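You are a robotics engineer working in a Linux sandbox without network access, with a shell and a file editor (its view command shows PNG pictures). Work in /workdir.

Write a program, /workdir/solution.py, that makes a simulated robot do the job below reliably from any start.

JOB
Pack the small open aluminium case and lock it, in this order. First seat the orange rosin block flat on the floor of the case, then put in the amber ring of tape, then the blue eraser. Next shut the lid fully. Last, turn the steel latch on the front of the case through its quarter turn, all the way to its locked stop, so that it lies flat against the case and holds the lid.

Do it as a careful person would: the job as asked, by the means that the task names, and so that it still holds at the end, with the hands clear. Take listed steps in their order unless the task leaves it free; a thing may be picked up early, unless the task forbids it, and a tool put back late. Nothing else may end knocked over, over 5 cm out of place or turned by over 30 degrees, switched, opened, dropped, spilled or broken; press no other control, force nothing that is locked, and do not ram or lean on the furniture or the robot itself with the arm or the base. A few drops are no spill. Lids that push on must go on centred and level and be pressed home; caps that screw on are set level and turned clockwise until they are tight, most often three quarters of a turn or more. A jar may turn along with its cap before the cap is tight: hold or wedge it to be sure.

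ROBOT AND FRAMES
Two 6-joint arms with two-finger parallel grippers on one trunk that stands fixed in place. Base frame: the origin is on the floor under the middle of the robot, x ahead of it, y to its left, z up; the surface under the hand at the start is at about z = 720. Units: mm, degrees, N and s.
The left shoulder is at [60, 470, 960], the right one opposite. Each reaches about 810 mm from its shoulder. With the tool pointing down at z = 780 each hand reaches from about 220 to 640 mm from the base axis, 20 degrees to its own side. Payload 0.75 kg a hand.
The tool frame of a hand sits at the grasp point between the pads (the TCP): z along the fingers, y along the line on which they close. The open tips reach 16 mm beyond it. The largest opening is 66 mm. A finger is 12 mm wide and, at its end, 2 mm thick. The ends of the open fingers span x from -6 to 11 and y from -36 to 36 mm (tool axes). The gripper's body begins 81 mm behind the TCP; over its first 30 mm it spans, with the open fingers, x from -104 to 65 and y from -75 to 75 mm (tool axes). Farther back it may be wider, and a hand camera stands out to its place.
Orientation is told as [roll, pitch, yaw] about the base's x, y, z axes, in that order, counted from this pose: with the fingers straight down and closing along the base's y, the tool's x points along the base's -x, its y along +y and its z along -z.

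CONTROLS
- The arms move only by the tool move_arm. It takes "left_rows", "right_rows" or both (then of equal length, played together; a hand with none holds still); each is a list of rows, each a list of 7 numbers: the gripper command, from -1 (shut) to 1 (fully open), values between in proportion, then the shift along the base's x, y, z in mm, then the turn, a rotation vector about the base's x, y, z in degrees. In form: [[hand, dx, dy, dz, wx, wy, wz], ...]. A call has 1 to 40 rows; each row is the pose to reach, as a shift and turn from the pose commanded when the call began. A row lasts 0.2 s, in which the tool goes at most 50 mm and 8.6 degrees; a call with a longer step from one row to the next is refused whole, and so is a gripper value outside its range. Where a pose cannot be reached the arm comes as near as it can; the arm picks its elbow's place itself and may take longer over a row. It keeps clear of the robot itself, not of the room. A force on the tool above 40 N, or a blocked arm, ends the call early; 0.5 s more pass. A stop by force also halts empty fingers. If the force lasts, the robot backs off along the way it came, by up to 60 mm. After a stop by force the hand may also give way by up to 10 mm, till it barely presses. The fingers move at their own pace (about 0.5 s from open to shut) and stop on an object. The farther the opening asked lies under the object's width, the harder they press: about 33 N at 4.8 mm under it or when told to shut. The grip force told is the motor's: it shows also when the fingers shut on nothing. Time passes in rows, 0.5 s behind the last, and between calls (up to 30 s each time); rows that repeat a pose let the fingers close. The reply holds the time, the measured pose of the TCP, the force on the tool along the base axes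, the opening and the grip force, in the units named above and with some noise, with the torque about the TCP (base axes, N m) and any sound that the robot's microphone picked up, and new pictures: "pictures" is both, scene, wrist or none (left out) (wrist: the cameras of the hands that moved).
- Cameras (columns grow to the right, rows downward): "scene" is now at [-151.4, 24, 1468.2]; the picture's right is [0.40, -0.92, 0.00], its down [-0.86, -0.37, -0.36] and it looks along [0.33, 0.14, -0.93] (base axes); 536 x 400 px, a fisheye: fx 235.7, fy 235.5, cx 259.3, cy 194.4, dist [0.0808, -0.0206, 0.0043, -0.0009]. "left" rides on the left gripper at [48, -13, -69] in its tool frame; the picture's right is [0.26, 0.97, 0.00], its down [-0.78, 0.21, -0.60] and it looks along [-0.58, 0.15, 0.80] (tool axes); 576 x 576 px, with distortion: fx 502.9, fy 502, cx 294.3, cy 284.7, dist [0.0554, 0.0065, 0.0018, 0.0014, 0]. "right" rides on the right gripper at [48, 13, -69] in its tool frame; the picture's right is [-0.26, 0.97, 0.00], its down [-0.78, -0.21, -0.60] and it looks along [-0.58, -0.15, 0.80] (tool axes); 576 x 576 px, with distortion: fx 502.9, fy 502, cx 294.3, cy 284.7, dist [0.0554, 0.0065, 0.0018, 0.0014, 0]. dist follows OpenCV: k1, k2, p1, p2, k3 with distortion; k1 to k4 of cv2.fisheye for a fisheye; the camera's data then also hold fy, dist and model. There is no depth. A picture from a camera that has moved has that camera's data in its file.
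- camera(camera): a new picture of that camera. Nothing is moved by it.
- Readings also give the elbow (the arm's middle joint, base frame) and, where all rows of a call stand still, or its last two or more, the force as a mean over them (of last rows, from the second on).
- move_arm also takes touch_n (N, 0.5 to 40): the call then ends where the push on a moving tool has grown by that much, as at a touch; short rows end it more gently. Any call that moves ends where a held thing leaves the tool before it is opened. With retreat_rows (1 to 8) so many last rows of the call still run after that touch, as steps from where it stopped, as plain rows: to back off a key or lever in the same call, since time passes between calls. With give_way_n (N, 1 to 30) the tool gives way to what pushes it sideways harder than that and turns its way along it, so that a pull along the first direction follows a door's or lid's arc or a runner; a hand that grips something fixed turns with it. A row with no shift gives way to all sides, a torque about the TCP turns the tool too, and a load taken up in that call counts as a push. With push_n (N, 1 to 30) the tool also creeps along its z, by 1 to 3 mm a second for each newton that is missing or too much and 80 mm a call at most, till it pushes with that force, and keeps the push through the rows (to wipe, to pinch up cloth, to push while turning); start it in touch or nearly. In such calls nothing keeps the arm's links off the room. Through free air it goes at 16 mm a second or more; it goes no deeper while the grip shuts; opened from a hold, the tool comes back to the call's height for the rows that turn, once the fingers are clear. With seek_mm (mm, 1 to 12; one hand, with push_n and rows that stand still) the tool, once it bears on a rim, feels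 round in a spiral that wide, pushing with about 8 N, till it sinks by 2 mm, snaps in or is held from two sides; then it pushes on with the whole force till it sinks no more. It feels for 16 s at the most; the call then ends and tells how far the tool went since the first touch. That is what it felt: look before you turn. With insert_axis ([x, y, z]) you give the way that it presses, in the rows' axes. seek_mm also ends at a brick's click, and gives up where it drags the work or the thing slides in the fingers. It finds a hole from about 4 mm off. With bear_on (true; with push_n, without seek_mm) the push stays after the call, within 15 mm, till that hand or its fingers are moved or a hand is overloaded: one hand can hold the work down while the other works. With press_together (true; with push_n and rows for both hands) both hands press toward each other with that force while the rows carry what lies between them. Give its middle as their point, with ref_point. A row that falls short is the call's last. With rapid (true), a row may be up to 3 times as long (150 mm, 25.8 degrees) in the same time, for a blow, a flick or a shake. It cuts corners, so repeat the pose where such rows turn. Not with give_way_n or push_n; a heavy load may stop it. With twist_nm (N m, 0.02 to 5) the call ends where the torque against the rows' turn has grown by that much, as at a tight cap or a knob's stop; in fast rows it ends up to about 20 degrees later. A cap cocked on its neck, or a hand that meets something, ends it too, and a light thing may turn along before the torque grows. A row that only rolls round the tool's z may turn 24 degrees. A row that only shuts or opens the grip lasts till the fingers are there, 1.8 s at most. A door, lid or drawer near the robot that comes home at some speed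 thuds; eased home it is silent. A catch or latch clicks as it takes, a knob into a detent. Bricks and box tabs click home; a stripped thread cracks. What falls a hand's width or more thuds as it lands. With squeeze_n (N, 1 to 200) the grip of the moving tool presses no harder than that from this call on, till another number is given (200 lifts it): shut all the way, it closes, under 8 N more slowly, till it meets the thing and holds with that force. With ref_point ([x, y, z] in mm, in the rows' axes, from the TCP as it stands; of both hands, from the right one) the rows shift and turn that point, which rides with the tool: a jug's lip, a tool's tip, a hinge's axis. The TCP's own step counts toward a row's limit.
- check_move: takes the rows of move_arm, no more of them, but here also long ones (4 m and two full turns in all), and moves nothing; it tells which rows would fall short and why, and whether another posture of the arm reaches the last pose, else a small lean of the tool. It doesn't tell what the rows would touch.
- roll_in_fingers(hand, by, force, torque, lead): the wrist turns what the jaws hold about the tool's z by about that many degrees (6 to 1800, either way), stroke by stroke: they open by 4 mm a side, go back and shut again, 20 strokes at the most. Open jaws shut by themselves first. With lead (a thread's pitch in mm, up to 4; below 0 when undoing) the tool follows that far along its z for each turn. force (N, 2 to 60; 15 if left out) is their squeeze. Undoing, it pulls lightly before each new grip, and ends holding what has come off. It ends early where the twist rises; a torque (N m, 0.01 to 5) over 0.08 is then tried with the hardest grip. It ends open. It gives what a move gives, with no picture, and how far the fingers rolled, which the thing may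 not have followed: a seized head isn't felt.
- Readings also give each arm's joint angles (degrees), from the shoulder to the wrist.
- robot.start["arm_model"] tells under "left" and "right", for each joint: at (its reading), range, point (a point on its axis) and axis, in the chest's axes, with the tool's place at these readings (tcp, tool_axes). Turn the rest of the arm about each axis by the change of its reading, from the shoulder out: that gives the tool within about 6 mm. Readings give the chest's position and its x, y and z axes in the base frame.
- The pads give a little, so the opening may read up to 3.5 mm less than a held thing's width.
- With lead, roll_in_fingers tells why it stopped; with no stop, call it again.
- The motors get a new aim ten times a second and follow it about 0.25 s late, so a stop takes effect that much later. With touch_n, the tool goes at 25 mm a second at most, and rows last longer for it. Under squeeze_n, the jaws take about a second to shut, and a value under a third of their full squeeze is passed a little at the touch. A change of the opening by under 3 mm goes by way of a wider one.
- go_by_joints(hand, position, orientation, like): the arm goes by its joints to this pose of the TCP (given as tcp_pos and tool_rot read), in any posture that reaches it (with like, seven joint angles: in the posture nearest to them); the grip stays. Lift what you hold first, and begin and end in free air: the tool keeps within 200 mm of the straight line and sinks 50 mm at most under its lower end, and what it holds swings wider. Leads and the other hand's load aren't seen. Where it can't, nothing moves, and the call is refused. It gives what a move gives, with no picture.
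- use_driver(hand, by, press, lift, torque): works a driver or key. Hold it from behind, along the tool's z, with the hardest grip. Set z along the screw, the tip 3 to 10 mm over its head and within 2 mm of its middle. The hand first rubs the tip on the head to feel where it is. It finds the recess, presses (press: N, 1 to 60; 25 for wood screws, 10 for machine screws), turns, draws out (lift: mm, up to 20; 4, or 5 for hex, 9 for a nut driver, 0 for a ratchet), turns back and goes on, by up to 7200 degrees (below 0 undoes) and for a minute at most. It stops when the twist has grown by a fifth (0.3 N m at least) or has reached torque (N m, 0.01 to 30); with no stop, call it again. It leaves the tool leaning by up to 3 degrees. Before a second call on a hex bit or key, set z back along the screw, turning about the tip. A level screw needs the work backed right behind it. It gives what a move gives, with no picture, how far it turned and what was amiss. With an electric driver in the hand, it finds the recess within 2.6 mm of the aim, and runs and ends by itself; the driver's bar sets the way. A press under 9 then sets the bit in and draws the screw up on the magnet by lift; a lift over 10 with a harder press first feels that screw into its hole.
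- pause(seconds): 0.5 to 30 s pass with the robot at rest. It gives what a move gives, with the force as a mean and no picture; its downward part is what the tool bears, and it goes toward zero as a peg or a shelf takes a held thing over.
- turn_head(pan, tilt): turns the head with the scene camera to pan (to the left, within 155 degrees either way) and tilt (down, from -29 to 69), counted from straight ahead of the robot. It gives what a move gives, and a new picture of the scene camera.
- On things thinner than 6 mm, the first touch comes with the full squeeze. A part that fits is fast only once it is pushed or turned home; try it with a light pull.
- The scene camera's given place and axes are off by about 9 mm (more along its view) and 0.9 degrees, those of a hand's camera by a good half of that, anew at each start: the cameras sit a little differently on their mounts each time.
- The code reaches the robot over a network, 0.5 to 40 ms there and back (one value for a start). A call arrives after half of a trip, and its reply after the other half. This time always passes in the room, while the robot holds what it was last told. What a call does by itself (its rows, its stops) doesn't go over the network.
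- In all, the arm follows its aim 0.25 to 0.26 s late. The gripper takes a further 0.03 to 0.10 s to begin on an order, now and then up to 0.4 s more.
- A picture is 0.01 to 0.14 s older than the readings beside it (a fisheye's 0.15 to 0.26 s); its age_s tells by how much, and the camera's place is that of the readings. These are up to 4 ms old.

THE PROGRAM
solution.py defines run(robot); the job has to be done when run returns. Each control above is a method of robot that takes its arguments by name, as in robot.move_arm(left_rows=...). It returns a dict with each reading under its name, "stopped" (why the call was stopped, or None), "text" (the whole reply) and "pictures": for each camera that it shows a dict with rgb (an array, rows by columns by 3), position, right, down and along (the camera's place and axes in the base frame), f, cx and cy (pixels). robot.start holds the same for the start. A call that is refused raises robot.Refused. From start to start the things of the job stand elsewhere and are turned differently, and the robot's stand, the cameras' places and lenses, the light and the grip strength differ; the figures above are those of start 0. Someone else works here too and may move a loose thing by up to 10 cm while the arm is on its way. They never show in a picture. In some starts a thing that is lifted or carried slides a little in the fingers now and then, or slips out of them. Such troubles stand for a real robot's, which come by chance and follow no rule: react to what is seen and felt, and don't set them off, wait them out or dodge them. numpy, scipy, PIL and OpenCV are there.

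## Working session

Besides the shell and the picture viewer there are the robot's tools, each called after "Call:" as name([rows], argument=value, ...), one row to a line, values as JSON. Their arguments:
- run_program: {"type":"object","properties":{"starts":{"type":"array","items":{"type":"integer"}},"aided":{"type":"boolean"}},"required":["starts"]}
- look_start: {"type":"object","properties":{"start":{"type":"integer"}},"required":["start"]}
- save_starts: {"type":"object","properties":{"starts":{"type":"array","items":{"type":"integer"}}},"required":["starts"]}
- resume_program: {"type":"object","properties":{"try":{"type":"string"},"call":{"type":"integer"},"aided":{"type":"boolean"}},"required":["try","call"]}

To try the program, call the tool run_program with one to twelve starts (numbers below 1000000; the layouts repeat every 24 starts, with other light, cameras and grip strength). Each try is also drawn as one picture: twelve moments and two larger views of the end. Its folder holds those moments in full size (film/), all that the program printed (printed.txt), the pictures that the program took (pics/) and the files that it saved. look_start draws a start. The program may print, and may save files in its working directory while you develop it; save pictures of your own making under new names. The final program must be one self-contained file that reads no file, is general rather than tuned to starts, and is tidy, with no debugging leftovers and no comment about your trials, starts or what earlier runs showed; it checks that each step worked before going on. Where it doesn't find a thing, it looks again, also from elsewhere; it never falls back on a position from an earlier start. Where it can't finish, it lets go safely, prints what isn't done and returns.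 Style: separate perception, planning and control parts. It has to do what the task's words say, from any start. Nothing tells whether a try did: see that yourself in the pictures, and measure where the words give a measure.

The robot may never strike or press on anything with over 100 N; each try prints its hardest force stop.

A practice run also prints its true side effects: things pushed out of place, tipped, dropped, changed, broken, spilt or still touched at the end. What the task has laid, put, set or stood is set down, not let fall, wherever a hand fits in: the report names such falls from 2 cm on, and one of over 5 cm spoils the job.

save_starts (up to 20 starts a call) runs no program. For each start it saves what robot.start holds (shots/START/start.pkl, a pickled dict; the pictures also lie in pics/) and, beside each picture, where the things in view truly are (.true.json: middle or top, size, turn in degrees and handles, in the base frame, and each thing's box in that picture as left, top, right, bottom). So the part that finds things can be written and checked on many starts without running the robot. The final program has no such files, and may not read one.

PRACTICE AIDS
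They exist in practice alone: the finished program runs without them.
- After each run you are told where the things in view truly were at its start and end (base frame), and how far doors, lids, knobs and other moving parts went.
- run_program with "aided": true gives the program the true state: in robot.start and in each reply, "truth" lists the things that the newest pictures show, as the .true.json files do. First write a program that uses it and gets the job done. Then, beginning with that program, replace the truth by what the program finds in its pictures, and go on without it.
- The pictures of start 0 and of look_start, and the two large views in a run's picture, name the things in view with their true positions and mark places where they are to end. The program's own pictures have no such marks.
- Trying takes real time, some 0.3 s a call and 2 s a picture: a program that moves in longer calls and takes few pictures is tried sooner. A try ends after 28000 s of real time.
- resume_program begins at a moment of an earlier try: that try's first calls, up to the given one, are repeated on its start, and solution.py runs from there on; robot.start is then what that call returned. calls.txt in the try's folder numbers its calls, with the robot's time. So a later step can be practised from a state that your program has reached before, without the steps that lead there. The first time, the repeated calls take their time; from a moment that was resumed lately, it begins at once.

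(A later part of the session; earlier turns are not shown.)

```bash
cd /workdir && cat src/p_job.py
```

```text
# ======================================================================================
# Job
# ======================================================================================

# Attitudes of a looking hand: lean, yaw toward the other arm's side, distance.
WIDE_VIEWS = [(12, 0, 370), (5, 15, 350), (15, 20, 350)]
FRONT_VIEWS = [(18, 0, 215), (24, 10, 230), (30, 20, 250), (36, 30, 260)]
CALIBRATION_VIEWS = [[(10, 0, 260), (18, 5, 260), (26, 15, 260)],
                     [(12, 42, 215), (20, 42, 230)],
                     [(24, -12, 185), (24, 0, 195), (30, 0, 200), (28, 15, 215)]]
STEEP_VIEWS = [(lean, yaw, 235) for lean in range(-10, 31, 4) for yaw in (25, 45)]
SIDE_VIEWS = [(lean, yaw, 220) for yaw in (95, 85, 70) for lean in range(-12, 21, 4)]
SURVEY_VIEWS = [(lean, yaw, distance) for distance in (320, 280) for lean in range(-20, 21, 10)
                for yaw in (0, 30)]
BACKWARD_VIEWS = [(lean, yaw, 280) for yaw in (165, 140) for lean in (10, 17, 3)]
# Rounds of places to look at; the backward views reach under the robot's platform.
SURVEY_ROUNDS = [[(330, y, SURVEY_VIEWS) for y in range(-270, 271, 135)],
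                 [(x, y, SURVEY_VIEWS) for x in (260, 470) for y in range(-325, 326, 130)]
                 + [(200, y, BACKWARD_VIEWS) for y in range(-270, 271, 135)]]
SEARCH_ORIGIN = np.array([300.0, 0.0, TABLE_Z])


class Workplace:
    """Moves the hands about and keeps up what is known of the scene."""

    def __init__(self, robot):
        self.link = Link(robot)
        self.arms = [Arm(self.link, hand) for hand in HANDS]
        self.case = None
        self.lid_angle = LID_OPEN
        self.lying = {}  # thing yet to be packed: pose in the base frame
        self.packed = {}  # thing: pose in the case's frame
        self.handled = set()  # only these things can have got into the case

    def obstacles(self, without=None, latch_angle=LATCH_OPEN):
        boxes = [Box(pose, -thing.half, thing.half) for thing, pose in self.lying.items()
                 if thing is not without]
        if self.case is not None:
            boxes += case_boxes(self.case, self.lid_angle, latch_angle)
        return boxes

    def open_air(self, arm, *blocks):
        """The space for a hand on its way, with the case as a solid block."""
        if self.case is not None:
            blocks += (whole_case(self.case),)
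        return Space([*self.obstacles(), *blocks], arm.opening, arm.load)

    def other(self, arm):
        return next(each for each in self.arms if each is not arm)

    def arms_near(self, point):
        return sorted(self.arms, key=lambda arm: norm(arm.tool.p - point))

    def arms_for(self, point):
        return sorted(self.arms, key=lambda arm: norm(shoulder(arm.hand) - point))

    # ---- moving about ----

    def draw_up(self, arm):
        """Draws a hand straight up until it is clear of everything, and steady after a stop."""
        for _ in range(3):
            rise = plan_rise(arm.tool, self.open_air(arm))
            if not rise and not arm.shaken:
                return
            arm.move(arm.tool.shifted(max(rise, 12) * UP))

    def open_wide(self, arm):
        if arm.opening < FULL_OPENING - 2:
            self.draw_up(arm)
            rise = plan_rise(arm.tool, Space(self.obstacles(), FULL_OPENING))
            if rise:
                arm.move(arm.tool.shifted(rise * UP))
            arm.set_opening(FULL_OPENING)

    def go(self, arm, goal):
        self.draw_up(arm)
        route = plan_route(arm, goal, self.open_air(arm, whole_hand(self.other(arm).tool)))
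        arm.follow(route, 0.7 * FAST if arm.load else FAST)

    def park(self, arm):
        rest = Pose([300, 340 * SIDE[arm.hand], 890], leaning(-20))
        if norm(arm.tool.p - rest.p) > 25:
            self.go(arm, rest)

    def travel(self, arm, goal):
        """Takes a hand to a pose in free air, with the other hand out of the way."""
        self.park(self.other(arm))
        self.go(arm, goal)

    def viewpoint(self, arm, target, attitudes):
        unknown = [] if self.case is None else [backdrop(self.case)]
        return plan_view(arm, target, attitudes, Space(self.obstacles() + unknown, FULL_OPENING))

    def look_at(self, arm, target, attitudes):
        goal = self.viewpoint(arm, target, attitudes)
        if goal is None:
            raise Setback("there is no place to look from")
        self.open_wide(arm)
        self.travel(arm, goal)
        return arm.look()

    # ---- getting to know the hands ----

    def calibrate_cameras(self):
        """Measures where each hand's camera sits, against several stretches of the table."""
        for arm in self.arms:
            self.park(arm)
        for arm in self.arms:
            fits = []
            while len(fits) < 4:
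                if fits:
                    self.travel(arm, arm.tool.shifted([0, -60 * SIDE[arm.hand], -15]))
                fits = best_first(fits + [measure_mount(arm.look()[0])])
                if fits[0][0] > 0.8 or any(norm(fit[1] - fits[0][1]) < 1 for fit in fits[1:]):
                    break
            arm.mount_shift = fits[0][1]

    def calibrate_arms(self):
        """Finds the case, and from several views of it the arms' joint offsets."""
        sightings = [self.search_case()]

        def adopt():
            offsets, self.case, misses = calibrate(sightings)
            for each in self.arms:
                each.offset = offsets[each.hand]
            return misses

        adopt()
        for arm in self.arms_near(self.case.p):
            for attitudes in CALIBRATION_VIEWS:
                known = any(sighting.hand == arm.hand for sighting in sightings)
                view, tool = self.look_at(arm, self.case(UP * CASE_RIM), attitudes)
                share, case = fit_case(view, case_edges(self.lid_angle), tool.inverse() @ self.case,
                                       (12, 4) if known else (24, 7), clear_of_fingers(view))
                if share > CASE_SEEN:
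                    sightings.append(Sighting(arm.hand, inverse(arm.hand, view.tool), case))
                    adopt()
        misses = adopt()
        good = [sighting.hand for sighting, miss in zip(sightings, misses) if miss < 5]
        if min(good.count(hand) for hand in HANDS) < 2 or misses.max() > 15:
            for arm in self.arms:
                arm.offset = np.zeros(6)
            raise Setback("the views of the case do not agree")

    # ---- finding the case and the things ----

    def search_case(self):
        """Looks over the table until the case shows; notes it and returns that Sighting."""
        for x, y in ((470, 10), (470, -70), (470, 110), (380, -10), (470, -180), (470, 220)):
            target = np.array([x, y, TABLE_Z + CASE_RIM])
            arm = self.arms_for(target)[0]
            view, tool = self.look_at(arm, target, WIDE_VIEWS)
            share, case = spot_case(view, tool, case_edges(self.lid_angle), target)
            if share > CASE_SEEN:
                self.case = on_table(tool @ case)
                return Sighting(arm.hand, inverse(arm.hand, view.tool), case)
        raise Setback("the case is not to be seen")

    def view_case(self, arm, attitudes):
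        """Looks at the case, searching anew if it has been moved, and notes how it stands.
        Returns the view, its tool pose and the case's pose in the tool frame."""
        for searched in (False, True):
            view, tool = self.look_at(arm, self.case(45 * UP), attitudes)
            usable, expected = clear_of_fingers(view), tool.inverse() @ self.case
            for lid_angle, doubt in ((self.lid_angle, (12, 3)), (self.lid_angle, (24, 12)),
                                     (None, (18, 9))):
                share, case = fit_case(view, case_edges(lid_angle), expected, doubt, usable)
                if share > CASE_SEEN and stands_upright(tool @ case):
                    self.case = on_table(tool @ case)
                    return view, tool, case
            if not searched:
                self.search_case()
        raise Setback("the case cannot be made out")

    def note_things(self, view, tool):
        """Notes the unpacked things that a picture shows, on the table or in the case.
        Returns them."""
        usable, found = clear_of_fingers(view), []
        beside_case = usable & outside_of_case(view, tool.inverse() @ self.case)
        for thing in [thing for thing in THINGS if thing not in self.packed]:
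            fits = [find_on_table(view, tool, thing, beside_case)]
            if thing in self.handled:
                fits += [find_in_case(view, tool, self.case, thing, level, usable) for level in
                         [CASE_FLOOR] + [top_side(*below) for below in self.packed.items()]]
            share, pose = best_first(fits)[0]
            if share > THING_SEEN:
                found.append((share, thing, Pose(pose.p, rot_z(pose.yaw))))
        for _, thing, pose in reversed(best_first(found)):  # of two in one place the clearer stays
            self.lying = {other: at for other, at in self.lying.items() if norm(at.p - pose.p) > 22}
            self.lying[thing] = pose
        return [thing for _, thing, _ in found if thing in self.lying]

    def scan(self, arms, target, attitudes):
        """Looks at a point with the first arm that can; returns the things that it notes."""
        arm = next((arm for arm in arms if self.viewpoint(arm, target, attitudes)), None)
        return self.note_things(*self.look_at(arm, target, attitudes)) if arm else []

    def survey(self, wanted, near):
        """Looks over the table, from a point outward, until the wanted things have shown."""
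        for places in SURVEY_ROUNDS:
            for x, y, attitudes in sorted(places, key=lambda place: norm(place[:2] - near[:2])):
                if all(thing in self.lying for thing in wanted):
                    return
                target = np.array([x, y, TABLE_Z])
                self.scan(self.arms_for(target), target, attitudes)

    def locate(self, thing, near):
        """Looks for a thing in the case, if the point is close to it, and then on the table."""
        if norm((near - self.case.p)[:2]) < 120:
            for arm in self.arms_near(self.case.p):
                if (thing in self.note_things(*self.view_case(arm, STEEP_VIEWS)[:2])
                        or thing in self.scan([arm], self.case(30 * UP), SIDE_VIEWS)):
                    return
        self.survey([thing], near)


class Job(Workplace):
    """The steps of the job.  Each raises Setback where it has not worked, and may be run anew."""

    def __init__(self, robot):
        super().__init__(robot)
        self.last_known = dict.fromkeys(THINGS, Pose(SEARCH_ORIGIN))  # seen or held there

    # ---- taking a thing ----

    def seat_for(self, thing):
        """The floor for the first thing, the top of the highest one for the others."""
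        if not self.packed:
            return Seat(UP * CASE_FLOOR, SEAT_PLAY[thing])
        below, pose = max(self.packed.items(), key=lambda item: top_side(*item))
        room = CASE_HALF - CASE_WALL - 7 - thing.half[:2]
        point = np.append(np.clip(pose.p[:2], -room, room), top_side(below, pose))
        return Seat(point, SEAT_PLAY[thing])

    def aim_afresh(self, thing, pick):
        """Looks at the thing.  Returns the Pick moved to where it shows, or None if that needs
        a new plan."""
        before = self.lying[thing]
        if thing not in self.note_things(*pick.arm.look()):
            return None
        seen = self.lying[thing]
        turn = 0.0 if thing.bore else wrap(seen.yaw - before.yaw, 180)
        pick = pick.moved(Pose(seen.p, rot_z(turn)) @ Pose(-before.p))
        room = Space(self.obstacles(without=thing), pick.opening).along(pick.above, pick.grasp)
        return pick if norm(seen.p - before.p) < 7 and abs(turn) < 6 and room > 0.5 else None

    def close_in(self, thing):
        """Brings a hand down to just short of the thing, looking on the way.
        Returns the Pick, or None if there is no way to take the thing."""
        for look_closely in (True, True, True, False):
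            if thing not in self.lying:
                break
            pose, obstacles = self.lying[thing], self.obstacles(without=thing)
            self.last_known[thing] = pose
            planned = (plan_pick(self.arms, self.case, thing, pose, self.seat_for(thing), obstacles)
                       or plan_pick(self.arms, self.case, thing, pose, None, obstacles))
            if planned is None:
                return None
            arm = planned.arm
            self.open_wide(arm)
            self.travel(arm, planned.above)
            pick = self.aim_afresh(thing, planned)
            if self.lying.get(thing) is pose:
                del self.lying[thing]
            if pick is not None:
                arm.set_opening(pick.opening)
                arm.move(pick.near)
                final = self.aim_afresh(thing, pick) if look_closely else pick
                if final is not None:
                    return final
                arm.move(pick.above)
        raise Setback(f"the {thing.name} is no longer where it was")

    def take(self, thing, pick):
        arm = pick.arm
        arm.move(pick.grasp, speed=SLOW, touching=True)
        too_high = arm.miss(pick.grasp)[2]
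        if 1.8 < too_high < 5:
            arm.move(pick.grasp.shifted(-UP * (too_high - 0.5)), speed=SLOW, touching=True)
        miss = arm.miss(pick.grasp) @ arm.tool.R * [1, 0, 1]
        if norm(miss) < 4.5:
            arm.set_opening(0)
        if not thing.size[1] - 5 < arm.opening < pick.width + 2.5:
            arm.set_opening(pick.opening)
            arm.move(pick.above)
            raise Setback(f"the fingers missed the {thing.name}")
        del self.lying[thing]
        self.handled.add(thing)
        crosswise = arm.opening > thing.size[1] + 2.5
        arm.load = thing, pick.in_hand.shifted(-miss) @ Pose(R=rot_z(90 * crosswise))
        arm.move(*pick.way_up)
        if crosswise:
            raise Setback(f"the {thing.name} has to be laid down and taken anew")

    def check_load(self, arm):
        """Looks at what the hand holds; returns whether it has slid in the fingers."""
        thing, expected = arm.load
        share, pose = find_held(arm.look()[0], thing, expected)
        if not arm.holding:
            raise Setback(f"the {thing.name} has left the fingers")
        slid = share > THING_SEEN and norm(pose.beyond(expected) / HELD_PRECISION) > 1
        if slid:
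            arm.load = thing, pose
        return slid

    # ---- setting it down ----

    def let_go(self, arm):
        """Opens the fingers a little and draws them out."""
        thing, in_hand = arm.load
        pose, opening = arm.tool @ in_hand, max(release_opening(thing), arm.opening + 4.5)
        spare = lowest_finger_point(arm.tool, opening) - underside(thing, pose)
        if spare < 3.5:  # opening, the finger ends could catch on what lies below
            arm.move(arm.tool.shifted((5.5 - spare) * UP), speed=SLOW, touching=True)
        self.last_known[thing], arm.load = pose, None
        arm.set_opening(opening)
        arm.move(raised(arm.tool, TABLE_Z + CASE_RIM + 15))

    def bring_over_seat(self, arm):
        """Carries the held thing over its seat; returns the tool pose that sets it down."""
        self.draw_up(arm)
        self.check_load(arm)
        for _ in range(4):
            thing, in_hand = arm.load
            placing = plan_placing(arm, self.case, thing, in_hand, self.seat_for(thing))
            if placing is None:
                raise Setback(f"the {thing.name} does not go in as it is held")
            above = over_rim(placing[1], thing, in_hand)
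            if norm(arm.miss(above)) > 6 or norm(turn_of(above.R @ arm.tool.R.T)) > 3:
                self.travel(arm, above.shifted(6 * UP))
                arm.move(above, speed=SLOW)
                if self.check_load(arm):
                    continue
            return placing[1]
        raise Setback(f"the {thing.name} keeps sliding in the fingers")

    def set_in_case(self, arm):
        """Lowers the held thing until it rests on its seat."""
        goal = self.bring_over_seat(arm)
        (thing, in_hand), (view, tool) = arm.load, arm.last_look
        usable = clear_of_fingers(view) & ~grown(outline_mask(view, in_hand(thing.hull)), 8)
        if not case_in_place(view, case_edges(self.lid_angle), tool.inverse() @ self.case, usable):
            raise Setback("the case is not where it was")
        if abs(arm.lower(goal)) > 7:
            raise Setback(f"the {thing.name} did not come to rest on its seat")

    def lay_aside(self, arm):
        """Lays the held thing on a free spot of the table, or else sets it straight down."""
        thing, in_hand = arm.load
        goal = plan_resting(arm, thing, in_hand, self.obstacles())
        if goal is None:
            goal = arm.tool.shifted(UP * (TABLE_Z - underside(thing, arm.tool @ in_hand)))
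        else:
            self.travel(arm, goal.shifted(30 * UP))
        arm.lower(goal)
        self.let_go(arm)

    def empty_hands(self):
        """Lays down a thing that is still held, or notes where it was lost."""
        for arm in self.arms:
            if arm.holding:
                self.lay_aside(arm)
                self.view_case(arm, FRONT_VIEWS)
            elif arm.load is not None:
                thing, in_hand = arm.load
                self.last_known[thing], arm.load = arm.tool @ in_hand, None

    def pack(self, thing):
        """Takes a thing, wherever it lies, and sets it on its seat.  Where it has fallen into
        the case so that no fingers fit round it, it stays."""
        self.empty_hands()
        if thing not in self.lying:
            self.locate(thing, self.last_known[thing].p)
        pick = self.close_in(thing) if thing in self.lying else None
        if pick is not None:
            self.take(thing, pick)
            persist(lambda: self.set_in_case(pick.arm), 3, after=Stop)
            self.let_go(pick.arm)
            self.locate(thing, self.case.p)
        seen = thing in self.lying
        pose = self.case.inverse() @ self.lying.pop(thing, self.last_known[thing])
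        if (np.abs(pose.p[:2]) > CASE_HALF).any():
            raise Setback(f"the {thing.name} is not {'in the case' if seen else 'to be seen'}")
        if not seen:
            print(f"The {thing.name} left the fingers in the case and is hidden there.")
            height = self.seat_for(thing).point[2] + thing.half[2]
            pose = Pose([*pose.p[:2], height], rot_z(pose.yaw))
        self.packed[thing] = pose

    # ---- shutting and locking ----

    def arm_and_way(self, plan):
        """The nearest arm that reaches all the poses of a plan for the lid, and those poses."""
        for arm in self.arms_near(self.case.p):
            tools = plan(arm.hand, self.case, self.lid_angle)
            if reachable(arm, *tools):
                return arm, tools
        raise Setback("the lid is out of reach")

    def lead_lid_down(self):
        arm, (beside, *swing, away) = self.arm_and_way(plan_lid_swing)
        self.travel(arm, beside)
        arm.set_opening(FORK_OPENING)
        arm.move(between(beside, swing[0], 0.5))
        try:
            arm.move(swing[0], speed=SLOW)
            arm.move(*swing[1:-2], speed=SLOW)
            arm.move(*swing[-2:], speed=SLOW, touching=True)
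            self.lid_angle = 0
        finally:
            arm.move(arm.tool.shifted(away.p - swing[-1].p), speed=SLOW)

    def press_lid_home(self):
        arm, (above, *down) = self.arm_and_way(plan_lid_press)
        arm.set_opening(0)
        self.travel(arm, above)
        try:
            arm.move(*down, speed=SLOW, touching=True)
            self.lid_angle = 0
        finally:
            arm.move(above)

    def inspect_front(self, arm):
        """Looks at the case and notes how its lid stands; returns what measure_latch returns."""
        view, _, case = self.view_case(arm, FRONT_VIEWS)
        self.lid_angle = measure_lid(view, case, clear_of_fingers(view))
        return measure_latch(view, case)

    def shut_lid(self):
        try:
            if self.lid_angle > 35:
                self.lead_lid_down()
            elif self.lid_angle > 1:
                self.press_lid_home()
        finally:
            self.inspect_front(self.arms_near(self.case.p)[0])
        if self.lid_angle > 1:
            raise Setback(f"the lid stands open by {self.lid_angle} degrees")

    def sweep_latch(self, arm, tools):
        """Turns the latch up and pushes it on until it clicks; returns whether it did."""
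        clicks, axes = self.link.clicks, tools[-1].R
        arm.set_opening(0)
        self.travel(arm, tools[0])
        arm.move(between(tools[0], tools[1], 0.7))
        with contextlib.suppress(Stop):
            arm.move(*tools[1:3], speed=SLOW)
            arm.move(*tools[3:], speed=SLOW, touching=True)
            for x in range(-50, -31, 3):
                if self.link.clicks == clicks:
                    arm.move(tool_at(self.case([x, 0, 48]), axes), speed=SLOW, touching=True)
        arm.move(arm.tool.shifted(self.case.R @ [-45, 0, 10]))
        return self.link.clicks > clicks

    def lock_latch(self):
        for arm in self.arms_near(self.case.p):
            tools = plan_latch(arm, self.case, self.obstacles(latch_angle=None))
            if tools is not None:
                break
        else:
            raise Setback("the latch is out of reach")
        clicked = self.sweep_latch(arm, tools)
        angle = self.inspect_front(arm)
        if angle is None:
            angle = self.inspect_front(self.other(arm))
        locked = clicked if angle is None else angle <= 2
        if not locked or self.lid_angle > 1:
            raise Setback("the latch is not at its stop")


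def persist(step, tries, after=Setback):
    """Runs a step, anew after each setback, until it has worked."""
    for tries_left in reversed(range(tries)):
        try:
            return step()
        except after as setback:
            if not tries_left:
                raise
            print(f"{setback}; trying again")


def run(robot):
    job = Job(robot)
    steps = [("measure the cameras", job.calibrate_cameras, 3),
             ("find the case", job.calibrate_arms, 4),
             ("find the things", lambda: job.survey(THINGS, SEARCH_ORIGIN), 3),
             *((f"pack the {t.name}", functools.partial(job.pack, t), 9) for t in THINGS),
             ("shut the lid", job.shut_lid, 4),
             ("lock the latch", job.lock_latch, 4)]
    try:
        while steps:
            persist(*steps[0][1:])
            del steps[0]
        print("The case is packed, shut and locked.")
    except Setback as setback:
        print(f"Gave up: {setback}.  Not done: {', '.join(step[0] for step in steps)}.")
    for last_step in [job.empty_hands] + [functools.partial(job.park, arm) for arm in job.arms]:
        with contextlib.suppress(Setback):
            persist(last_step, 3)
```

```bash
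cd /workdir && cat src/k_plan.py
```

```text
# ======================================================================================
# Planning
# ======================================================================================

JOINT_LOW = np.array([-120.0, -60.0, 32.0, -168.0, 18.0, -168.0])
JOINT_HIGH = np.array([120.0, 68.5, 160.0, 168.0, 122.0, 168.0])
STRETCHED = 60.0  # below this elbow angle, joint friction reads as a large force
PLATFORM = Box(Pose(), (-400, -700, 770), (177, 700, 858))  # what the arms stand on
HAND_BODY = np.concatenate([Box(Pose(), low, high).surface(14.0) for low, high in (
    ((-20, -78, -90), (25, 78, -65)),  # finger rail
    ((-104, -21, -130), (-57, 21, -93)),  # block on the back of the hand
    ((25, -24, -85), (65, 24, -63)),  # camera
    ((-34, -32, -225), (30, 32, -90)))])  # wrist
BODY_MARGIN = 4.0
ROOMY = 7.0  # more clearance than this gains nothing
GRIP_HEIGHT = {ROSIN: 5.5, TAPE: 4.0, ERASER: 2.4}  # of the fingers' lowest point
ANY_GRIPS = [(lean, 0) for lean in (0, 10, 20, 30, 40, 47, -10, -20, -30)] + [(50, -6), (50, -10)]
SEAT_PLAY = {ROSIN: (7.0, 10.0), TAPE: (4.0, 5.0), ERASER: (3.0, 3.0)}


def between(a, b, share):
    return Pose(a.p + (b.p - a.p) * share, rot_vec(turn_of(b.R @ a.R.T) * share) @ a.R)


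def straight_poses(poses, max_shift=12.0, max_turn=6.0):
    """Steps on straight lines from the first pose through the others."""
    fine = []
    for a, b in zip(poses, poses[1:]):
        count = 1 + int(max(norm(b.beyond(a).reshape(2, 3)) / [max_shift, max_turn]))
        fine += [between(a, b, (i + 1) / count) for i in range(count)]
    return fine


def tool_axes(along, closing):
    """Tool axes whose fingers point along one direction and close nearest to another."""
    z = unit(along)
    y = unit(closing - z * np.dot(closing, z))
    return np.array([np.cross(y, z), y, z]).T


def raised(tool, tip_z):
    return tool.shifted(UP * max(0.0, tip_z - tool(TIP)[2]))


def top_side(thing, pose):
    return pose(thing.hull)[:, 2].max()


def underside(thing, pose):
    return pose(thing.hull)[:, 2].min()


@functools.lru_cache(maxsize=None)
def finger_points(opening):
    points = []
    for side in (1, -1):
        sections = finger_hull(side, opening).reshape(-1, 4, 3)
        sections = np.concatenate([sections, (sections[:, :2] + sections[:, 2:]) / 2], axis=1)
        for a, b, count in zip(sections, sections[1:], (16, 4, 3)):
            points += list(np.linspace(a, b, count))
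    return np.concatenate(points)


@functools.lru_cache(maxsize=None)
def thing_points(thing):
    return thing.hull[::3] if thing.bore else Box(Pose(), -thing.half, thing.half).surface(6.0)


def case_boxes(case, lid_angle, latch_angle=LATCH_OPEN):
    """The walls, corner posts, lid and latch; a part whose angle is None is left out."""
    (x, y), boxes = CASE_HALF, []
    for s in (1, -1):
        boxes += [Box(case, (s * x, -y, 0), (s * (x - CASE_WALL), y, CASE_RIM)),
                  Box(case, (-x, s * y, 0), (x, s * (y - CASE_WALL), CASE_RIM))]
        boxes += [Box(case, (s * x, t * y, 0), (s * (x - 11), t * (y - 11), CASE_RIM))
                  for t in (1, -1)]
    if lid_angle is not None:
        boxes.append(Box(case @ lid_frame(lid_angle), (-x - 4, -y, CASE_RIM),
                         (x, y, CASE_RIM + LID_THICKNESS + 8)))
    if latch_angle is not None:
        boxes.append(Box(case @ latch_frame(latch_angle), (-46, -10, 20), (-38, 10, 64)))
    return boxes


def whole_case(case):
    return Box(case, (*-CASE_HALF, 0), (*CASE_HALF, CASE_RIM))


def backdrop(case):
    """The part of the table behind the case, where other things stand."""
    return Box(Pose(case.p), (85, -900, 0), (600, 900, 900))


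def whole_hand(tool):
    return Box(tool, (-104, -78, -230), (65, 78, 16))


class Space:
    """Tells how much room a hand, and what it may hold, has among obstacles."""

    def __init__(self, obstacles, opening, load=None):
        self.obstacles = obstacles
        near = [finger_points(round(opening))]
        if load is not None:
            thing, in_hand = load
            near.append(in_hand(thing_points(thing)))
        self.points = np.concatenate([HAND_BODY] + near)
        self.margin = BODY_MARGIN * (np.arange(len(self.points)) < len(HAND_BODY))

    def clearances(self, tools):
        """The room at each pose, told up to 25 mm."""
        points = np.array([tool(self.points) for tool in tools])
        room = np.minimum(25.0, points[:, :len(HAND_BODY), 2].min(axis=1) - TABLE_Z - BODY_MARGIN)
        middle = points[len(points) // 2]
        spread = norm(points - middle).max(axis=0) + self.margin
        for box in self.obstacles:
            near = box.distance(middle) - spread < room.max()
            if near.any():
                room = np.minimum(room, (box.distance(points[:, near]) - self.margin[near]).min(1))
        return room

    def along(self, *tools):
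        return self.clearances([tools[0]] + straight_poses(tools, 6.0, 3.0)).min()


def reachable(arm, *tools):
    """Whether the arm can take these poses.  The robot keeps clear of its platform by its
    own readings, so both the true and the read pose have to."""
    for tool in tools:
        q = inverse(arm.hand, tool) - arm.offset
        if (q < JOINT_LOW).any() or (q > JOINT_HIGH).any():
            return False
        outline = np.concatenate([HAND_BODY, finger_points(round(FULL_OPENING))[::5]])
        if min(PLATFORM.distance(pose(outline)).min() for pose in (tool, forward(arm.hand, q))) < 4:
            return False
    return True


def stretch(arm, tool):
    """A cost for an elbow that is more stretched than is good."""
    return max(0.0, STRETCHED - (inverse(arm.hand, tool) - arm.offset)[2]) ** 1.5 / 12


def strain(arm, tool):
    """A cost for postures with a twisted wrist or a stretched elbow."""
    q = inverse(arm.hand, tool)
    return (abs(q[3]) + abs(q[5] - 45)) / 120 + stretch(arm, tool)


def plan_rise(tool, space):
    """How far a hand has to rise to be off the table and clear of the obstacles."""
    return next((z for z in range(0, 110, 10) if tool(TIP)[2] + z > TABLE_Z + 15
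                 and space.along(tool.shifted(z * UP)) > 3), 110)


def plan_route(arm, goal, space):
    """Joint waypoints to a pose: direct, or else over the things in between.  Only near its
    ends may the way be tight."""
    def lifted(tool, tip_z):
        return np.clip(inverse(arm.hand, raised(tool, tip_z)), JOINT_LOW + arm.offset,
                       JOINT_HIGH + arm.offset)

    routes = []
    for height in (None, 65, 100, 170, 230):
        vias = [] if height is None else [lifted(t, TABLE_Z + height) for t in (arm.tool, goal)]
        route = [arm.q] + vias + [inverse(arm.hand, goal)]
        tools = [forward(arm.hand, q) for a, b in zip(route, route[1:])
                 for q in np.linspace(a, b, 3 + int(np.abs(b - a).max() / 1.5))]
        room = space.clearances(tools)
        room = np.minimum(room, [PLATFORM.distance(t(space.points)).min() + 8 for t in tools])
        way = np.cumsum([0] + [norm(b.p - a.p) for a, b in zip(tools, tools[1:])])
        wanted = np.minimum(room[0] + 0.2 * way, room[-1] + 0.2 * (way[-1] - way)) - 1
        share = (room / np.clip(wanted, 1, 15)).min()
        if share >= 1:
            return route[1:]
        routes.append((share, route[1:]))
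    return best_first(routes)[0][1]


def plan_view(arm, target, attitudes, space):
    """A pose whose camera aims at a point, or None.  Of the attitudes, each (lean, yaw toward
    the other arm's side, distance), it has the first that works without stretching."""
    mount, tools = nominal_mount(arm.hand).shifted(arm.mount_shift), []
    through = unit(np.array([0.0, 0.0, 3.0]) - mount.p)
    for lean, yaw, distance in attitudes:
        R = leaning(lean, -SIDE[arm.hand] * yaw)
        tool = Pose(target - R @ (mount.p + distance * through), R)
        if reachable(arm, tool) and space.along(tool) > 15:
            tools.append(tool)
    return min(tools, key=lambda tool: stretch(arm, tool), default=None)


def lowest_finger_point(tool, opening):
    return min(tool(finger_hull(side, opening))[:, 2].min() for side in (1, -1))


def grasp_on(thing, lean, offset):
    """The tool's pose in the thing's frame, for a grip that is offset along the thing's x."""
    tool = tool_at([offset, 0, 0], leaning(lean))
    return tool.shifted(UP * (GRIP_HEIGHT[thing] - thing.half[2] - lowest_finger_point(tool, 0)))


def release_opening(thing):
    return thing.size[1] + (4.0 if thing is ERASER else 6.0)


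@dataclass
class Seat:
    """Where the middle of a thing's underside is to rest, in the case's frame, and how far
    from there it may be along x and y."""
    point: np.ndarray
    play: tuple


def plan_placing(arm, case, thing, in_hand, seat):
    """(score, tool pose) that sets a held thing on its seat, as level and as clear of the
    walls as the arm's reach allows; None if there is none."""
    space = Space(case_boxes(case, LID_OPEN, None), release_opening(thing), (thing, in_hand))
    side, best = SIDE[arm.hand], None
    grid = np.array(list(itertools.product(np.linspace(-1, 1, 5), np.linspace(-1, 1, 9), [0])))
    attitudes = []
    for roll, pitch, yaw in itertools.product((0, 4, 8, 11, 14), (0, -5, 5, -10, 10),
                                              (0, 7, 14, 22, 32, 45)):
        posed = Pose(R=rot_z(-side * yaw) @ rot_x(-side * roll) @ rot_y(pitch))
        posed = posed.shifted(seat.point - UP * underside(thing, posed))
        middle = case @ posed @ in_hand.inverse()
        cost = 0.012 * roll ** 2 + 0.03 * pitch ** 2 + 0.02 * yaw + stretch(arm, middle)
        attitudes.append((cost, middle))
    for cost, middle in sorted(attitudes, key=lambda attitude: attitude[0]):
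        if best is not None and ROOMY - cost <= best[0]:
            break
        if not reachable(arm, middle):
            continue
        tools = [middle.shifted(case.R @ shift) for shift in grid * (*seat.play, 0)]
        room = space.clearances(tools)
        scores = np.minimum(room, ROOMY) - cost - 1.5 * norm(grid)
        for i in np.argsort(-scores)[:4]:
            if (room[i] > 1.5 and (best is None or scores[i] > best[0])
                    and reachable(arm, tools[i], over_rim(tools[i], thing, in_hand))):
                best = scores[i], tools[i]
    return best


def plan_resting(arm, thing, in_hand, obstacles):
    """A tool pose that lays a held thing on a free spot of the table, where it is easy to take
    anew; None if there is none."""
    space, side = Space(obstacles, FULL_OPENING, (thing, in_hand)), SIDE[arm.hand]
    options = []
    for yaw, x, y in itertools.product((20, 200, 50, 230, -10, 170), (330, 280, 380),
                                       (210, 270, 150, 330)):
        posed = Pose([x, side * y, TABLE_Z + thing.half[2]], rot_z(-side * yaw))
        tool = posed @ in_hand.inverse()
        above = tool.shifted(30 * UP)
        if reachable(arm, above, tool):
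            options.append((min(15, round(space.along(above, tool))), tool))
    return next((tool for room, tool in best_first(options) if room > 3), None)


def over_rim(tool, thing, in_hand):
    return tool.shifted(UP * (TABLE_Z + CASE_RIM + 11 - underside(thing, tool @ in_hand)))


@dataclass
class Pick:
    """How a thing is taken: the way down, the way up, how the thing is held, its width between
    the fingers and their opening on the way down."""
    arm: object
    above: Pose
    grasp: Pose
    way_up: list
    in_hand: Pose
    width: float
    opening: float

    @property
    def near(self):
        return between(self.grasp, self.above, 0.33)

    def moved(self, change):
        return replace(self, above=change @ self.above, grasp=change @ self.grasp,
                       way_up=[change @ tool for tool in self.way_up])


def plan_way_up(arm, tool, loaded):
    """The poses that lift a thing, after drawing it out from under whatever overhangs it;
    None if there are none."""
    back = -unit(tool.R[:, 2] * [1, 1, 0])
    for slide in (0, 12, 24, -12, -24, 48, 72):
        way_up = [tool.shifted(slide * back + UP * z) for z in (2, 32)][slide == 0:]
        if (PLATFORM.distance(way_up[-1](loaded.points) + 50 * UP).min() > 4
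                and loaded.along(*way_up) > 3 and reachable(arm, *way_up)
                and loaded.along(tool, *way_up) > min(3.0, loaded.along(tool) - 2.5)):
            return way_up
    return None


def ways_to_take(arm, thing, pose, grasp, turns, obstacles):
    """(score, Pick) for each turn with which a grasp fits on the thing where it lies.
    Where the grasp is a little askew, the closing fingers turn the thing straight."""
    for turn in turns:
        tool = pose @ Pose(R=rot_z(turn)) @ grasp
        above = tool @ Pose([9, 0, -58])
        if not reachable(arm, tool, above):
            continue
        askew = 0 if thing.bore else abs(wrap(turn, 180))
        width = thing.size[1] if askew < 20 else np.ptp(tool.local(pose(thing.hull))[:, 1])
        room, opening = max((min(Space(obstacles, opening).along(above, tool),
                                 (opening - width) / 2, ROOMY), opening)
                            for opening in np.minimum(width + np.array([18, 11, 7]), FULL_OPENING))
        if room < 1.5 or Space(obstacles, FULL_OPENING).along(above) < 5:
            continue
        way_up = plan_way_up(arm, tool, Space(obstacles, width, (thing, grasp.inverse())))
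        if way_up is not None:
            cost = 0.25 * min(askew, 100 - askew) + 0.03 * norm((way_up[0].p - tool.p)[:2])
            yield (room - strain(arm, tool) - cost,
                   Pick(arm, above, tool, way_up, grasp.inverse(), width, opening))


def plan_pick(arms, case, thing, pose, seat, obstacles):
    """The best Pick whose grip also serves to set the thing on a seat, or without a seat the
    best with any grip; None if there is none."""
    grips, turns = ANY_GRIPS, [*range(0, 360, 15), 180 - pose.yaw]  # the last faces the platform
    if seat:
        grips = list(itertools.product((20, 15, 26, 32, 9), (0,) if thing.bore else (0, 6, -6)))
    if seat and not thing.bore:
        turns = [end + askew for end in (0, 180) for askew in (0, -7, 7, -14, 14)]
    best = (-np.inf, None)
    for arm, (lean, offset) in itertools.product(arms, grips):
        grasp = grasp_on(thing, lean, offset)
        picks = best_first(ways_to_take(arm, thing, pose, grasp, turns, obstacles))
        cost = 0.1 * abs(offset) + 0.02 * abs(lean) + norm(arm.tool.p - pose.p) / 200
        if picks and picks[0][0] + ROOMY - cost > best[0]:
            placing = plan_placing(arm, case, thing, grasp.inverse(), seat) if seat else (ROOMY,)
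            if placing is not None and picks[0][0] + placing[0] - cost > best[0]:
                best = picks[0][0] + placing[0] - cost, picks[0][1]
    return best[1]


FORK_OPENING = 54.0


def plan_lid_swing(hand, case, angle):
    """Tool poses that fork the lid's side between the open fingers, lead it down around its
    hinge and draw the lower finger out from under it."""
    s = SIDE[hand]

    def fork(at_angle, outside):
        lid = case @ lid_frame(at_angle)
        R = tool_axes(case.R @ [0.1, -0.9 * s, -0.42], -s * lid.R[:, 2])
        lower_tip = lid([-24.0, s * (CASE_HALF[1] - 14 + outside), CASE_RIM - 7])
        return tool_at(lower_tip - s * R[:, 1] * FORK_OPENING / 2, R)

    swing = [fork(a, 0) for a in np.linspace(angle, 15, 2 + int(angle / 8))]
    return [fork(angle, 50), *swing, fork(15, 55).shifted(8 * UP)]


def plan_lid_press(hand, case, angle):
    """Tool poses with which the shut fingers press a lid that stands ajar home."""
    spot = np.array([-31.0, 38.0 * SIDE[hand], CASE_RIM + LID_THICKNESS])
    R = case.R @ leaning(25, -40 * SIDE[hand])
    return [tool_at(case(tip), R) for tip in (lid_frame(angle)(spot + 30 * UP),
                                              lid_frame(angle)(spot), spot - 2 * UP)]


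def plan_latch(arm, case, obstacles):
    """Tool poses with which the shut fingers get under the latch and sweep it up against
    the case; None if the arm has no room for it."""
    tips = [(x, 0, z) for x, z in ((-100, 70), (-96, 10), (-83, 9), (-76, 21), (-70, 32),
                                   (-62, 41), (-54, 46))]
    space, options = Space(obstacles, 0), []
    for lean, yaw in itertools.product((48, 44, 40, 35, 30), range(-45, 46, 15)):
        R = case.R @ leaning(lean, -SIDE[arm.hand] * yaw)
        tools = [tool_at(case(tip), R) for tip in tips]
        if reachable(arm, *tools) and space.along(*tools[:-1]) > 2:
            options.append((0.5 * lean - 0.2 * abs(yaw) - strain(arm, tools[-1]), tools))
    return best_first(options)[0][1] if options else None
```

```bash
cd /workdir && cat src/m_control.py; cat dev/tr.sh; cat dev/dbg1.py; cat dev/h3.py
```

```text
# ======================================================================================
# Control
# ======================================================================================

ROW_TIME, MAX_ROWS = 0.2, 40
FAST, CAREFUL, SLOW = 150.0, 60.0, 25.0  # mm/s
JOINT_FRICTION = np.array([0.13, 0.29, 0.25, 0.13, 0.21, 0.15])  # as an angle of lag
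SHORTFALLS = ("out of reach", "would meet")


class Setback(Exception):
    """A step did not go as planned."""


class Stop(Setback):
    """An arm stopped on its way."""


def gravity_sag(hand, q):
    """How far ahead of each soft joint its command has to lie to bear the arm's weight."""
    s = -SIDE[hand]
    forearm = rot_y(q[1] + q[2])
    wrist = forearm @ rot_z(s * q[3])
    moment = np.cross(UP, (wrist @ rot_y(q[4]))[:, 2])
    upper, fore = np.sin(np.radians(q[1] + UPPER_ARM_CRANK)), forearm[0, 2]
    return np.array([0, -1.06 * upper - 0.76 * fore, -0.34 * fore - 0.06 * moment[1],
                     -0.09 * s * moment @ forearm[:, 2], 0.15 * moment @ wrist[:, 1], 0])


class Lag:
    """Tells the command with which an arm comes to rest at given joint readings.  A Kalman
    filter learns what the model of sag and friction leaves out."""

    def __init__(self, hand):
        self.hand = hand
        self.state = np.zeros(12)  # shift and turn of the command, more friction for each joint
        self.doubt = np.diag(np.repeat([3.0, 0.6, 0.1, 0.1], 3) ** 2)

    def command(self, q, heading):
        """The commanded tool pose, for joints that last moved in the directions of heading."""
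        sag = gravity_sag(self.hand, q)
        friction = JOINT_FRICTION + 0.63 * np.abs(sag) + self.state[6:]
        return forward(self.hand, q + sag + heading * friction).nudged(self.state)

    def unsettle(self, shift, turn):
        self.doubt[:6, :6] += np.diag(np.repeat([shift, turn], 3) ** 2)

    def learn(self, command, q, heading):
        """Takes in that the arm has come to rest in free air at q under a command."""
        jacobian = np.array([forward(self.hand, q + step).beyond(forward(self.hand, q))
                             for step in np.eye(6)]).T
        effect = np.hstack([np.eye(6), jacobian * heading])
        surprise = command.beyond(self.command(q, heading))
        weight = np.linalg.inv(effect @ self.doubt @ effect.T + 0.15 ** 2 * jacobian @ jacobian.T
                               + 0.01 * np.eye(6))
        disbelief = max(1.0, surprise @ weight @ surprise / 30)
        gain = self.doubt @ effect.T @ weight / disbelief
        self.state += gain @ surprise
        self.doubt -= gain @ effect @ self.doubt
        if disbelief > 2:  # believe it if it comes again
            self.unsettle(*(0.2 * norm(surprise.reshape(2, 3))))


def subdivided(hand, path, max_shift, max_turn):
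    """A joint path with so many steps put in that the tool's steps stay within the limits."""
    fine = [path[0]]
    for a, b in zip(path, path[1:]):
        poses = [forward(hand, a + (b - a) * t) for t in np.linspace(0, 1, 7)]
        need = max(max(norm(v.p - u.p) / max_shift, norm(turn_of(v.R @ u.R.T)) / max_turn)
                   for u, v in zip(poses, poses[1:]))
        count = max(1, int(np.ceil(6 * need)))
        fine += [a + (b - a) * (i + 1) / count for i in range(count)]
    return fine


def in_turns(hand, path):
    """Near full stretch, the friction of a shoulder and an elbow that turn against each other
    reads as a force that can stop the robot.  Returns a path on which they take turns there,
    the one that lifts the hand first."""
    def bent(q, shoulder_angle, elbow_angle):
        wrist = forward(hand, [q[0], shoulder_angle, elbow_angle, *q[3:]])(-WRIST_TO_TCP * UP)
        axes = forward(hand, q).R
        return inverse(hand, Pose(wrist + axes[:, 2] * WRIST_TO_TCP, axes))

    result = [path[0]]
    for q in path[1:]:
        last = result[-1]
        step = q - last
        if min(q[2], last[2]) > STRETCHED or step[1] * step[2] >= 0:
            result.append(q)
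        elif abs(step[2]) < 0.7:
            result.append(bent(q, q[1] + step[2] / 2, last[2]))
        else:
            stairs = np.linspace(last, q, 2 + int(min(abs(step[2]), 2 * abs(step[1])) / 5))
            for a, b in zip(stairs, stairs[1:]):
                result += [bent((a + b) / 2, *(np.minimum(a, b)[1:3] - 0.3)), b]
    return result


class Link:
    """Calls the robot and keeps its newest readings."""

    def __init__(self, robot):
        self.robot = robot
        self.readings = dict(robot.start)
        self.clicks = 0

    def call(self, control, **arguments):
        try:
            reply = getattr(self.robot, control)(**arguments)
        except self.robot.Refused as refusal:
            raise Setback(f"{control} refused: {refusal}") from refusal
        self.readings.update(reply)
        self.clicks += sum("click" in line for line in reply["text"].splitlines()
                           if "heard" in line)
        return reply


class Arm:
    """Moves one arm along joint paths, making up for sag, friction and joint offsets."""

    def __init__(self, link, hand):
        self.link, self.hand = link, hand
        self.offset = np.zeros(6)  # true minus read joint angles
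        self.mount_shift = np.zeros(3)
        self.heading = np.zeros(6)  # the direction in which each joint moved last
        self.lag = Lag(hand)
        self.command = self._command_for(self.q).shifted(-2.8 * UP)
        self.shaken = False  # after a stop, the command is known only roughly
        self.grip = 1.0
        self.last_look = None
        self.load = None  # the thing in the fingers and its pose in the tool frame

    @property
    def opening(self):
        return self.link.readings[self.hand + "_width"]

    @property
    def holding(self):
        return self.load is not None and self.opening > 0.4 * self.load[0].size[1]

    @property
    def q(self):
        readings = self.link.readings
        axes = forward(self.hand, np.delete(readings[self.hand + "_joint angles"], 2)).R
        return inverse(self.hand, Pose(readings[self.hand + "_tcp_pos"], axes)) + self.offset

    @property
    def tool(self):
        return forward(self.hand, self.q)

    def _command_for(self, q):
        return self.lag.command(q - self.offset, self.heading)

    def _learn(self):
        self.lag.learn(self.command, self.q - self.offset, self.heading)
        self.shaken = False

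    def _play(self, commands):
        commands = straight_poses([self.command] + commands, 45.0, 7.8)
        for first in range(0, len(commands), MAX_ROWS):
            batch = commands[first:first + MAX_ROWS]
            rows = [[self.grip, *pose.beyond(self.command).tolist()] for pose in batch]
            reply = self.link.call("move_arm", **{self.hand + "_rows": rows})
            self.command = batch[-1]
            trouble = reply["stopped"] or next((s for s in SHORTFALLS if s in reply["text"]), None)
            if trouble:
                self.heading, self.shaken = np.zeros(6), True
                self.command = forward(self.hand, self.q - self.offset).shifted(7 * UP)
                self.lag.unsettle(8.0, 2.0)
                raise Stop(f"the {self.hand} arm stopped ({trouble})")

    def follow(self, path, speed=FAST, touching=False):
        """Moves through joint waypoints.  With touching, the path may end against something."""
        drift = 0.1 + 0.002 * norm(forward(self.hand, path[-1]).p - self.tool.p)
        self.lag.unsettle(drift, drift / 6)
        path = subdivided(self.hand, [self.q, *path], speed * ROW_TIME,
                          min(7.0, 0.6 * speed * ROW_TIME))
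        path, commands = in_turns(self.hand, path), []
        for a, b in zip(path, path[1:]):
            before, turning = self.heading, np.abs(b - a) > 0.02
            self.heading = np.where(turning, np.sign(b - a), before)
            if min(a[2], b[2]) <= STRETCHED and self.heading[1] * self.heading[2] <= 0:
                self.heading[1:3] = self.heading[1 if turning[1] else 2]
            if (self.heading != before)[1:3].any():
                commands.append(self._command_for(a))
            commands.append(self._command_for(b))
        easing = self._command_for(0.3 * path[-2] + 0.7 * path[-1])
        self._play(commands[:-1] + [easing] + commands[-1:] * 3)
        if not touching:
            self._learn()

    def move(self, *poses, speed=CAREFUL, touching=False):
        """Moves the tool through poses on straight lines."""
        self.follow([inverse(self.hand, pose) for pose in straight_poses([self.tool, *poses])],
                    speed, touching)

    def miss(self, pose):
        """Where the finger ends are, counted from where a pose has them."""
        return self.tool(TIP) - pose(TIP)

    def lower(self, goal):
        """Lowers the hand through a pose until something holds it up.
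        Returns how far above the pose that was."""
        start = self.miss(goal)[2]
        for height in (36, 22, 9, -5, -9, -13):
            if height < start - 6:
                aim = goal.shifted(height * UP)
                self.move(aim, speed=SLOW, touching=True)
                if self.miss(aim)[2] > (7 if height > 0 else 3):
                    break
                if height > 0:
                    self._learn()
        return self.miss(goal)[2]

    def set_opening(self, opening):
        """Moves the fingers; the arm stays where it is and no longer presses."""
        self.grip = float(np.clip(2 * opening / FULL_OPENING - 1, -1, 1))
        for _ in range(3):
            before = self.opening
            self._play([self._command_for(self.q)] * 3)
            if abs(self.opening - opening) < 1.5 or abs(self.opening - before) < 0.5:
                break

    def look(self):
        """A picture of the hand's camera, and the true tool pose for it."""
        picture = self.link.call("camera", camera=self.hand)["pictures"][self.hand]
        view = HandView(self.hand, picture, self.opening, self.mount_shift)
        self.last_look = view, forward(self.hand, inverse(self.hand, view.tool) + self.offset)
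        return self.last_look
# tr.sh run from to
awk -v a=$2 -v b=$3 '/^[0-9]/{n=$1} n>=a&&n<=b' runs/$1/trace.txt | sed -E 's/\(the readings are.*//; s/the force on the tool passed its limit/FORCE/; s/ +/ /g; s/\[ /[/g; s/([0-9]{3})\.[0-9]?/\1/g' | grep -v "find_on_table .* 0\.[45]" | cut -c1-150

import pickle,inspect,time,traceback
np.set_printoptions(precision=1,suppress=True,linewidth=200)
LOG=[];MOV=[];TR=open('trace.txt','w');J=[None];TRUTH={}
def say(*a): print(*a,file=TR,flush=True)
def where(): return '/'.join([f.function for f in inspect.stack(0)[::-1] if (hasattr(Job,f.function) or f.function in('lower','set_opening')) and f.function not in('look_at','pack')])
_call=Link.call
def _logged(self,control,**a):
    r=_call(self,control,**a);j=J[0]
    st=dict(off={x.hand:x.offset for x in j.arms},mount={x.hand:x.mount_shift for x in j.arms},case=j.case and (j.case.p,j.case.R),where=where(),ctl={x.hand:(x.command.p,x.command.R,x.heading.copy(),x.lag.state.copy(),x.lag.doubt.copy(),x.shaken) for x in j.arms},load={x.hand:(x.load[0].name,x.load[1].p,x.load[1].R) for x in j.arms if x.load},lid=j.lid_angle,lying={t.name:(p.p,p.R) for t,p in j.lying.items()},packed={t.name:(p.p,p.R) for t,p in j.packed.items()})
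    LOG.append((control,a,{**self.readings,'pictures':r.get('pictures',{}),'truth':r.get('truth',[])},st))
    x=[l for l in r['text'].split('\n') if not l.startswith(('left','right','chest','head pan','time','stops so','pic'))]
    if control=='camera':
        NM={'parts case lid':'lid','parts case latch':'latch','aluminium parts case':'case','rosin block':'rosin','amber tape roll':'tape','blue eraser':'eraser','parts case handle':'handle'}
        now={NM[t['name']]:'%.0f'%(t['now']+.01) if 'now' in t else '%d,%d,%d y%d t%d'%(*t['centre'],t.get('yaw',0),t.get('tilt',0)) for t in r.get('truth',[]) if t['name'] in NM}
        say(len(LOG),'PIC',a['camera'][0],*['%s=%s;'%(k,v) for k,v in now.items() if TRUTH.get(k)!=v]);TRUTH.update(now)
    x=[l for l in x if l!='taken']
    if x or r['stopped']: say(len(LOG),'TEXT',x)
    return r
Link.call=_logged
_follow=Arm.follow
def _f(self,path,*a,**k):
    path=list(path)
    try: _follow(self,path,*a,**k)
    finally:
        g=forward(self.hand,path[-1]);MOV.append((self.hand,where(),inverse(self.hand,self.command),self.heading.copy(),self.q,self.offset,path[-1],a,k,self.load is not None));say(len(LOG),'%.0fs'%self.link.readings['time_s'],self.hand[0],where(),'to',g(TIP),'miss',self.miss(g),'w',self.opening,'q%.0f F%.0f'%(self.q[2],norm(np.array(self.link.readings[self.hand+'_ft_force']))))
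Arm.follow=_f
def _wrapf(name,fmt):
    f=globals()[name]
    def g(*a,**k):
        t=time.process_time();r=f(*a,**k);x=fmt(r,a);x and say('   ',name,*x);return r
    globals()[name]=g
_wrapf('measure_mount',lambda r,a:(r[1],'%.2f'%r[0]))
_wrapf('fit_case',lambda r,a:['%.2f'%r[0]])
_wrapf('calibrate',lambda r,a:(r[1].p,'%.1f'%r[1].yaw,r[2]))
_wrapf('find_on_table',lambda r,a:r[0]>.4 and (a[2].name,'%.2f'%r[0],r[1] and r[1].p,r[1] and round(r[1].yaw)))
_wrapf('find_held',lambda r,a:('%.2f'%r[0],r[1].p-a[2].p,turn_of(r[1].R@a[2].R.T)))
_wrapf('find_in_case',lambda r,a:r[0]>.4 and ('%.2f'%r[0],r[1].p))
for n in('measure_lid','measure_latch','case_in_place'): _wrapf(n,lambda r,a:[r])
_wrapf('plan_pick',lambda r,a:[r and (r.arm.hand,'lean %.0f'%(180-r.grasp.tilt),r.opening),a[4] is not None])
_init=Job.__init__
def _i(self,robot): J[0]=self;_init(self,robot)
Job.__init__=_i
_run=run
def _si(self,*a): say('SETBACK',*a);Exception.__init__(self,*a)
Setback.__init__=_si
def run(robot):
    try: _run(robot)
    except Exception: say(traceback.format_exc());print('EXC',traceback.format_exc()[-200:])
    finally: pickle.dump(LOG,open('log.pkl','wb'));pickle.dump(MOV,open('mov.pkl','wb'))
from h1 import *
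want=sys.argv[1:];ims=[]
for run,i,v,tool,th,e,T,st in held({w.split(':')[0].replace('_','_start') for w in want}):
    if f'{run}:{i}' in want:
        s,p=find_held(v,th,e);im=np.ascontiguousarray(v.rgb.astype(np.uint8));dots(im,v.project(p(outline(v,th,p).points)),r=1.5)
        im=np.ascontiguousarray(im[40:400,110:490]);cv2.putText(im,f'{run} {i} w{v.opening} {p.beyond(e)[[0,2,4]].round(1)}',(2,12),0,.45,(255,255,0));ims.append(im)
mont(ims,3 if len(ims)!=4 else 2,'/tmp/a.png')
```

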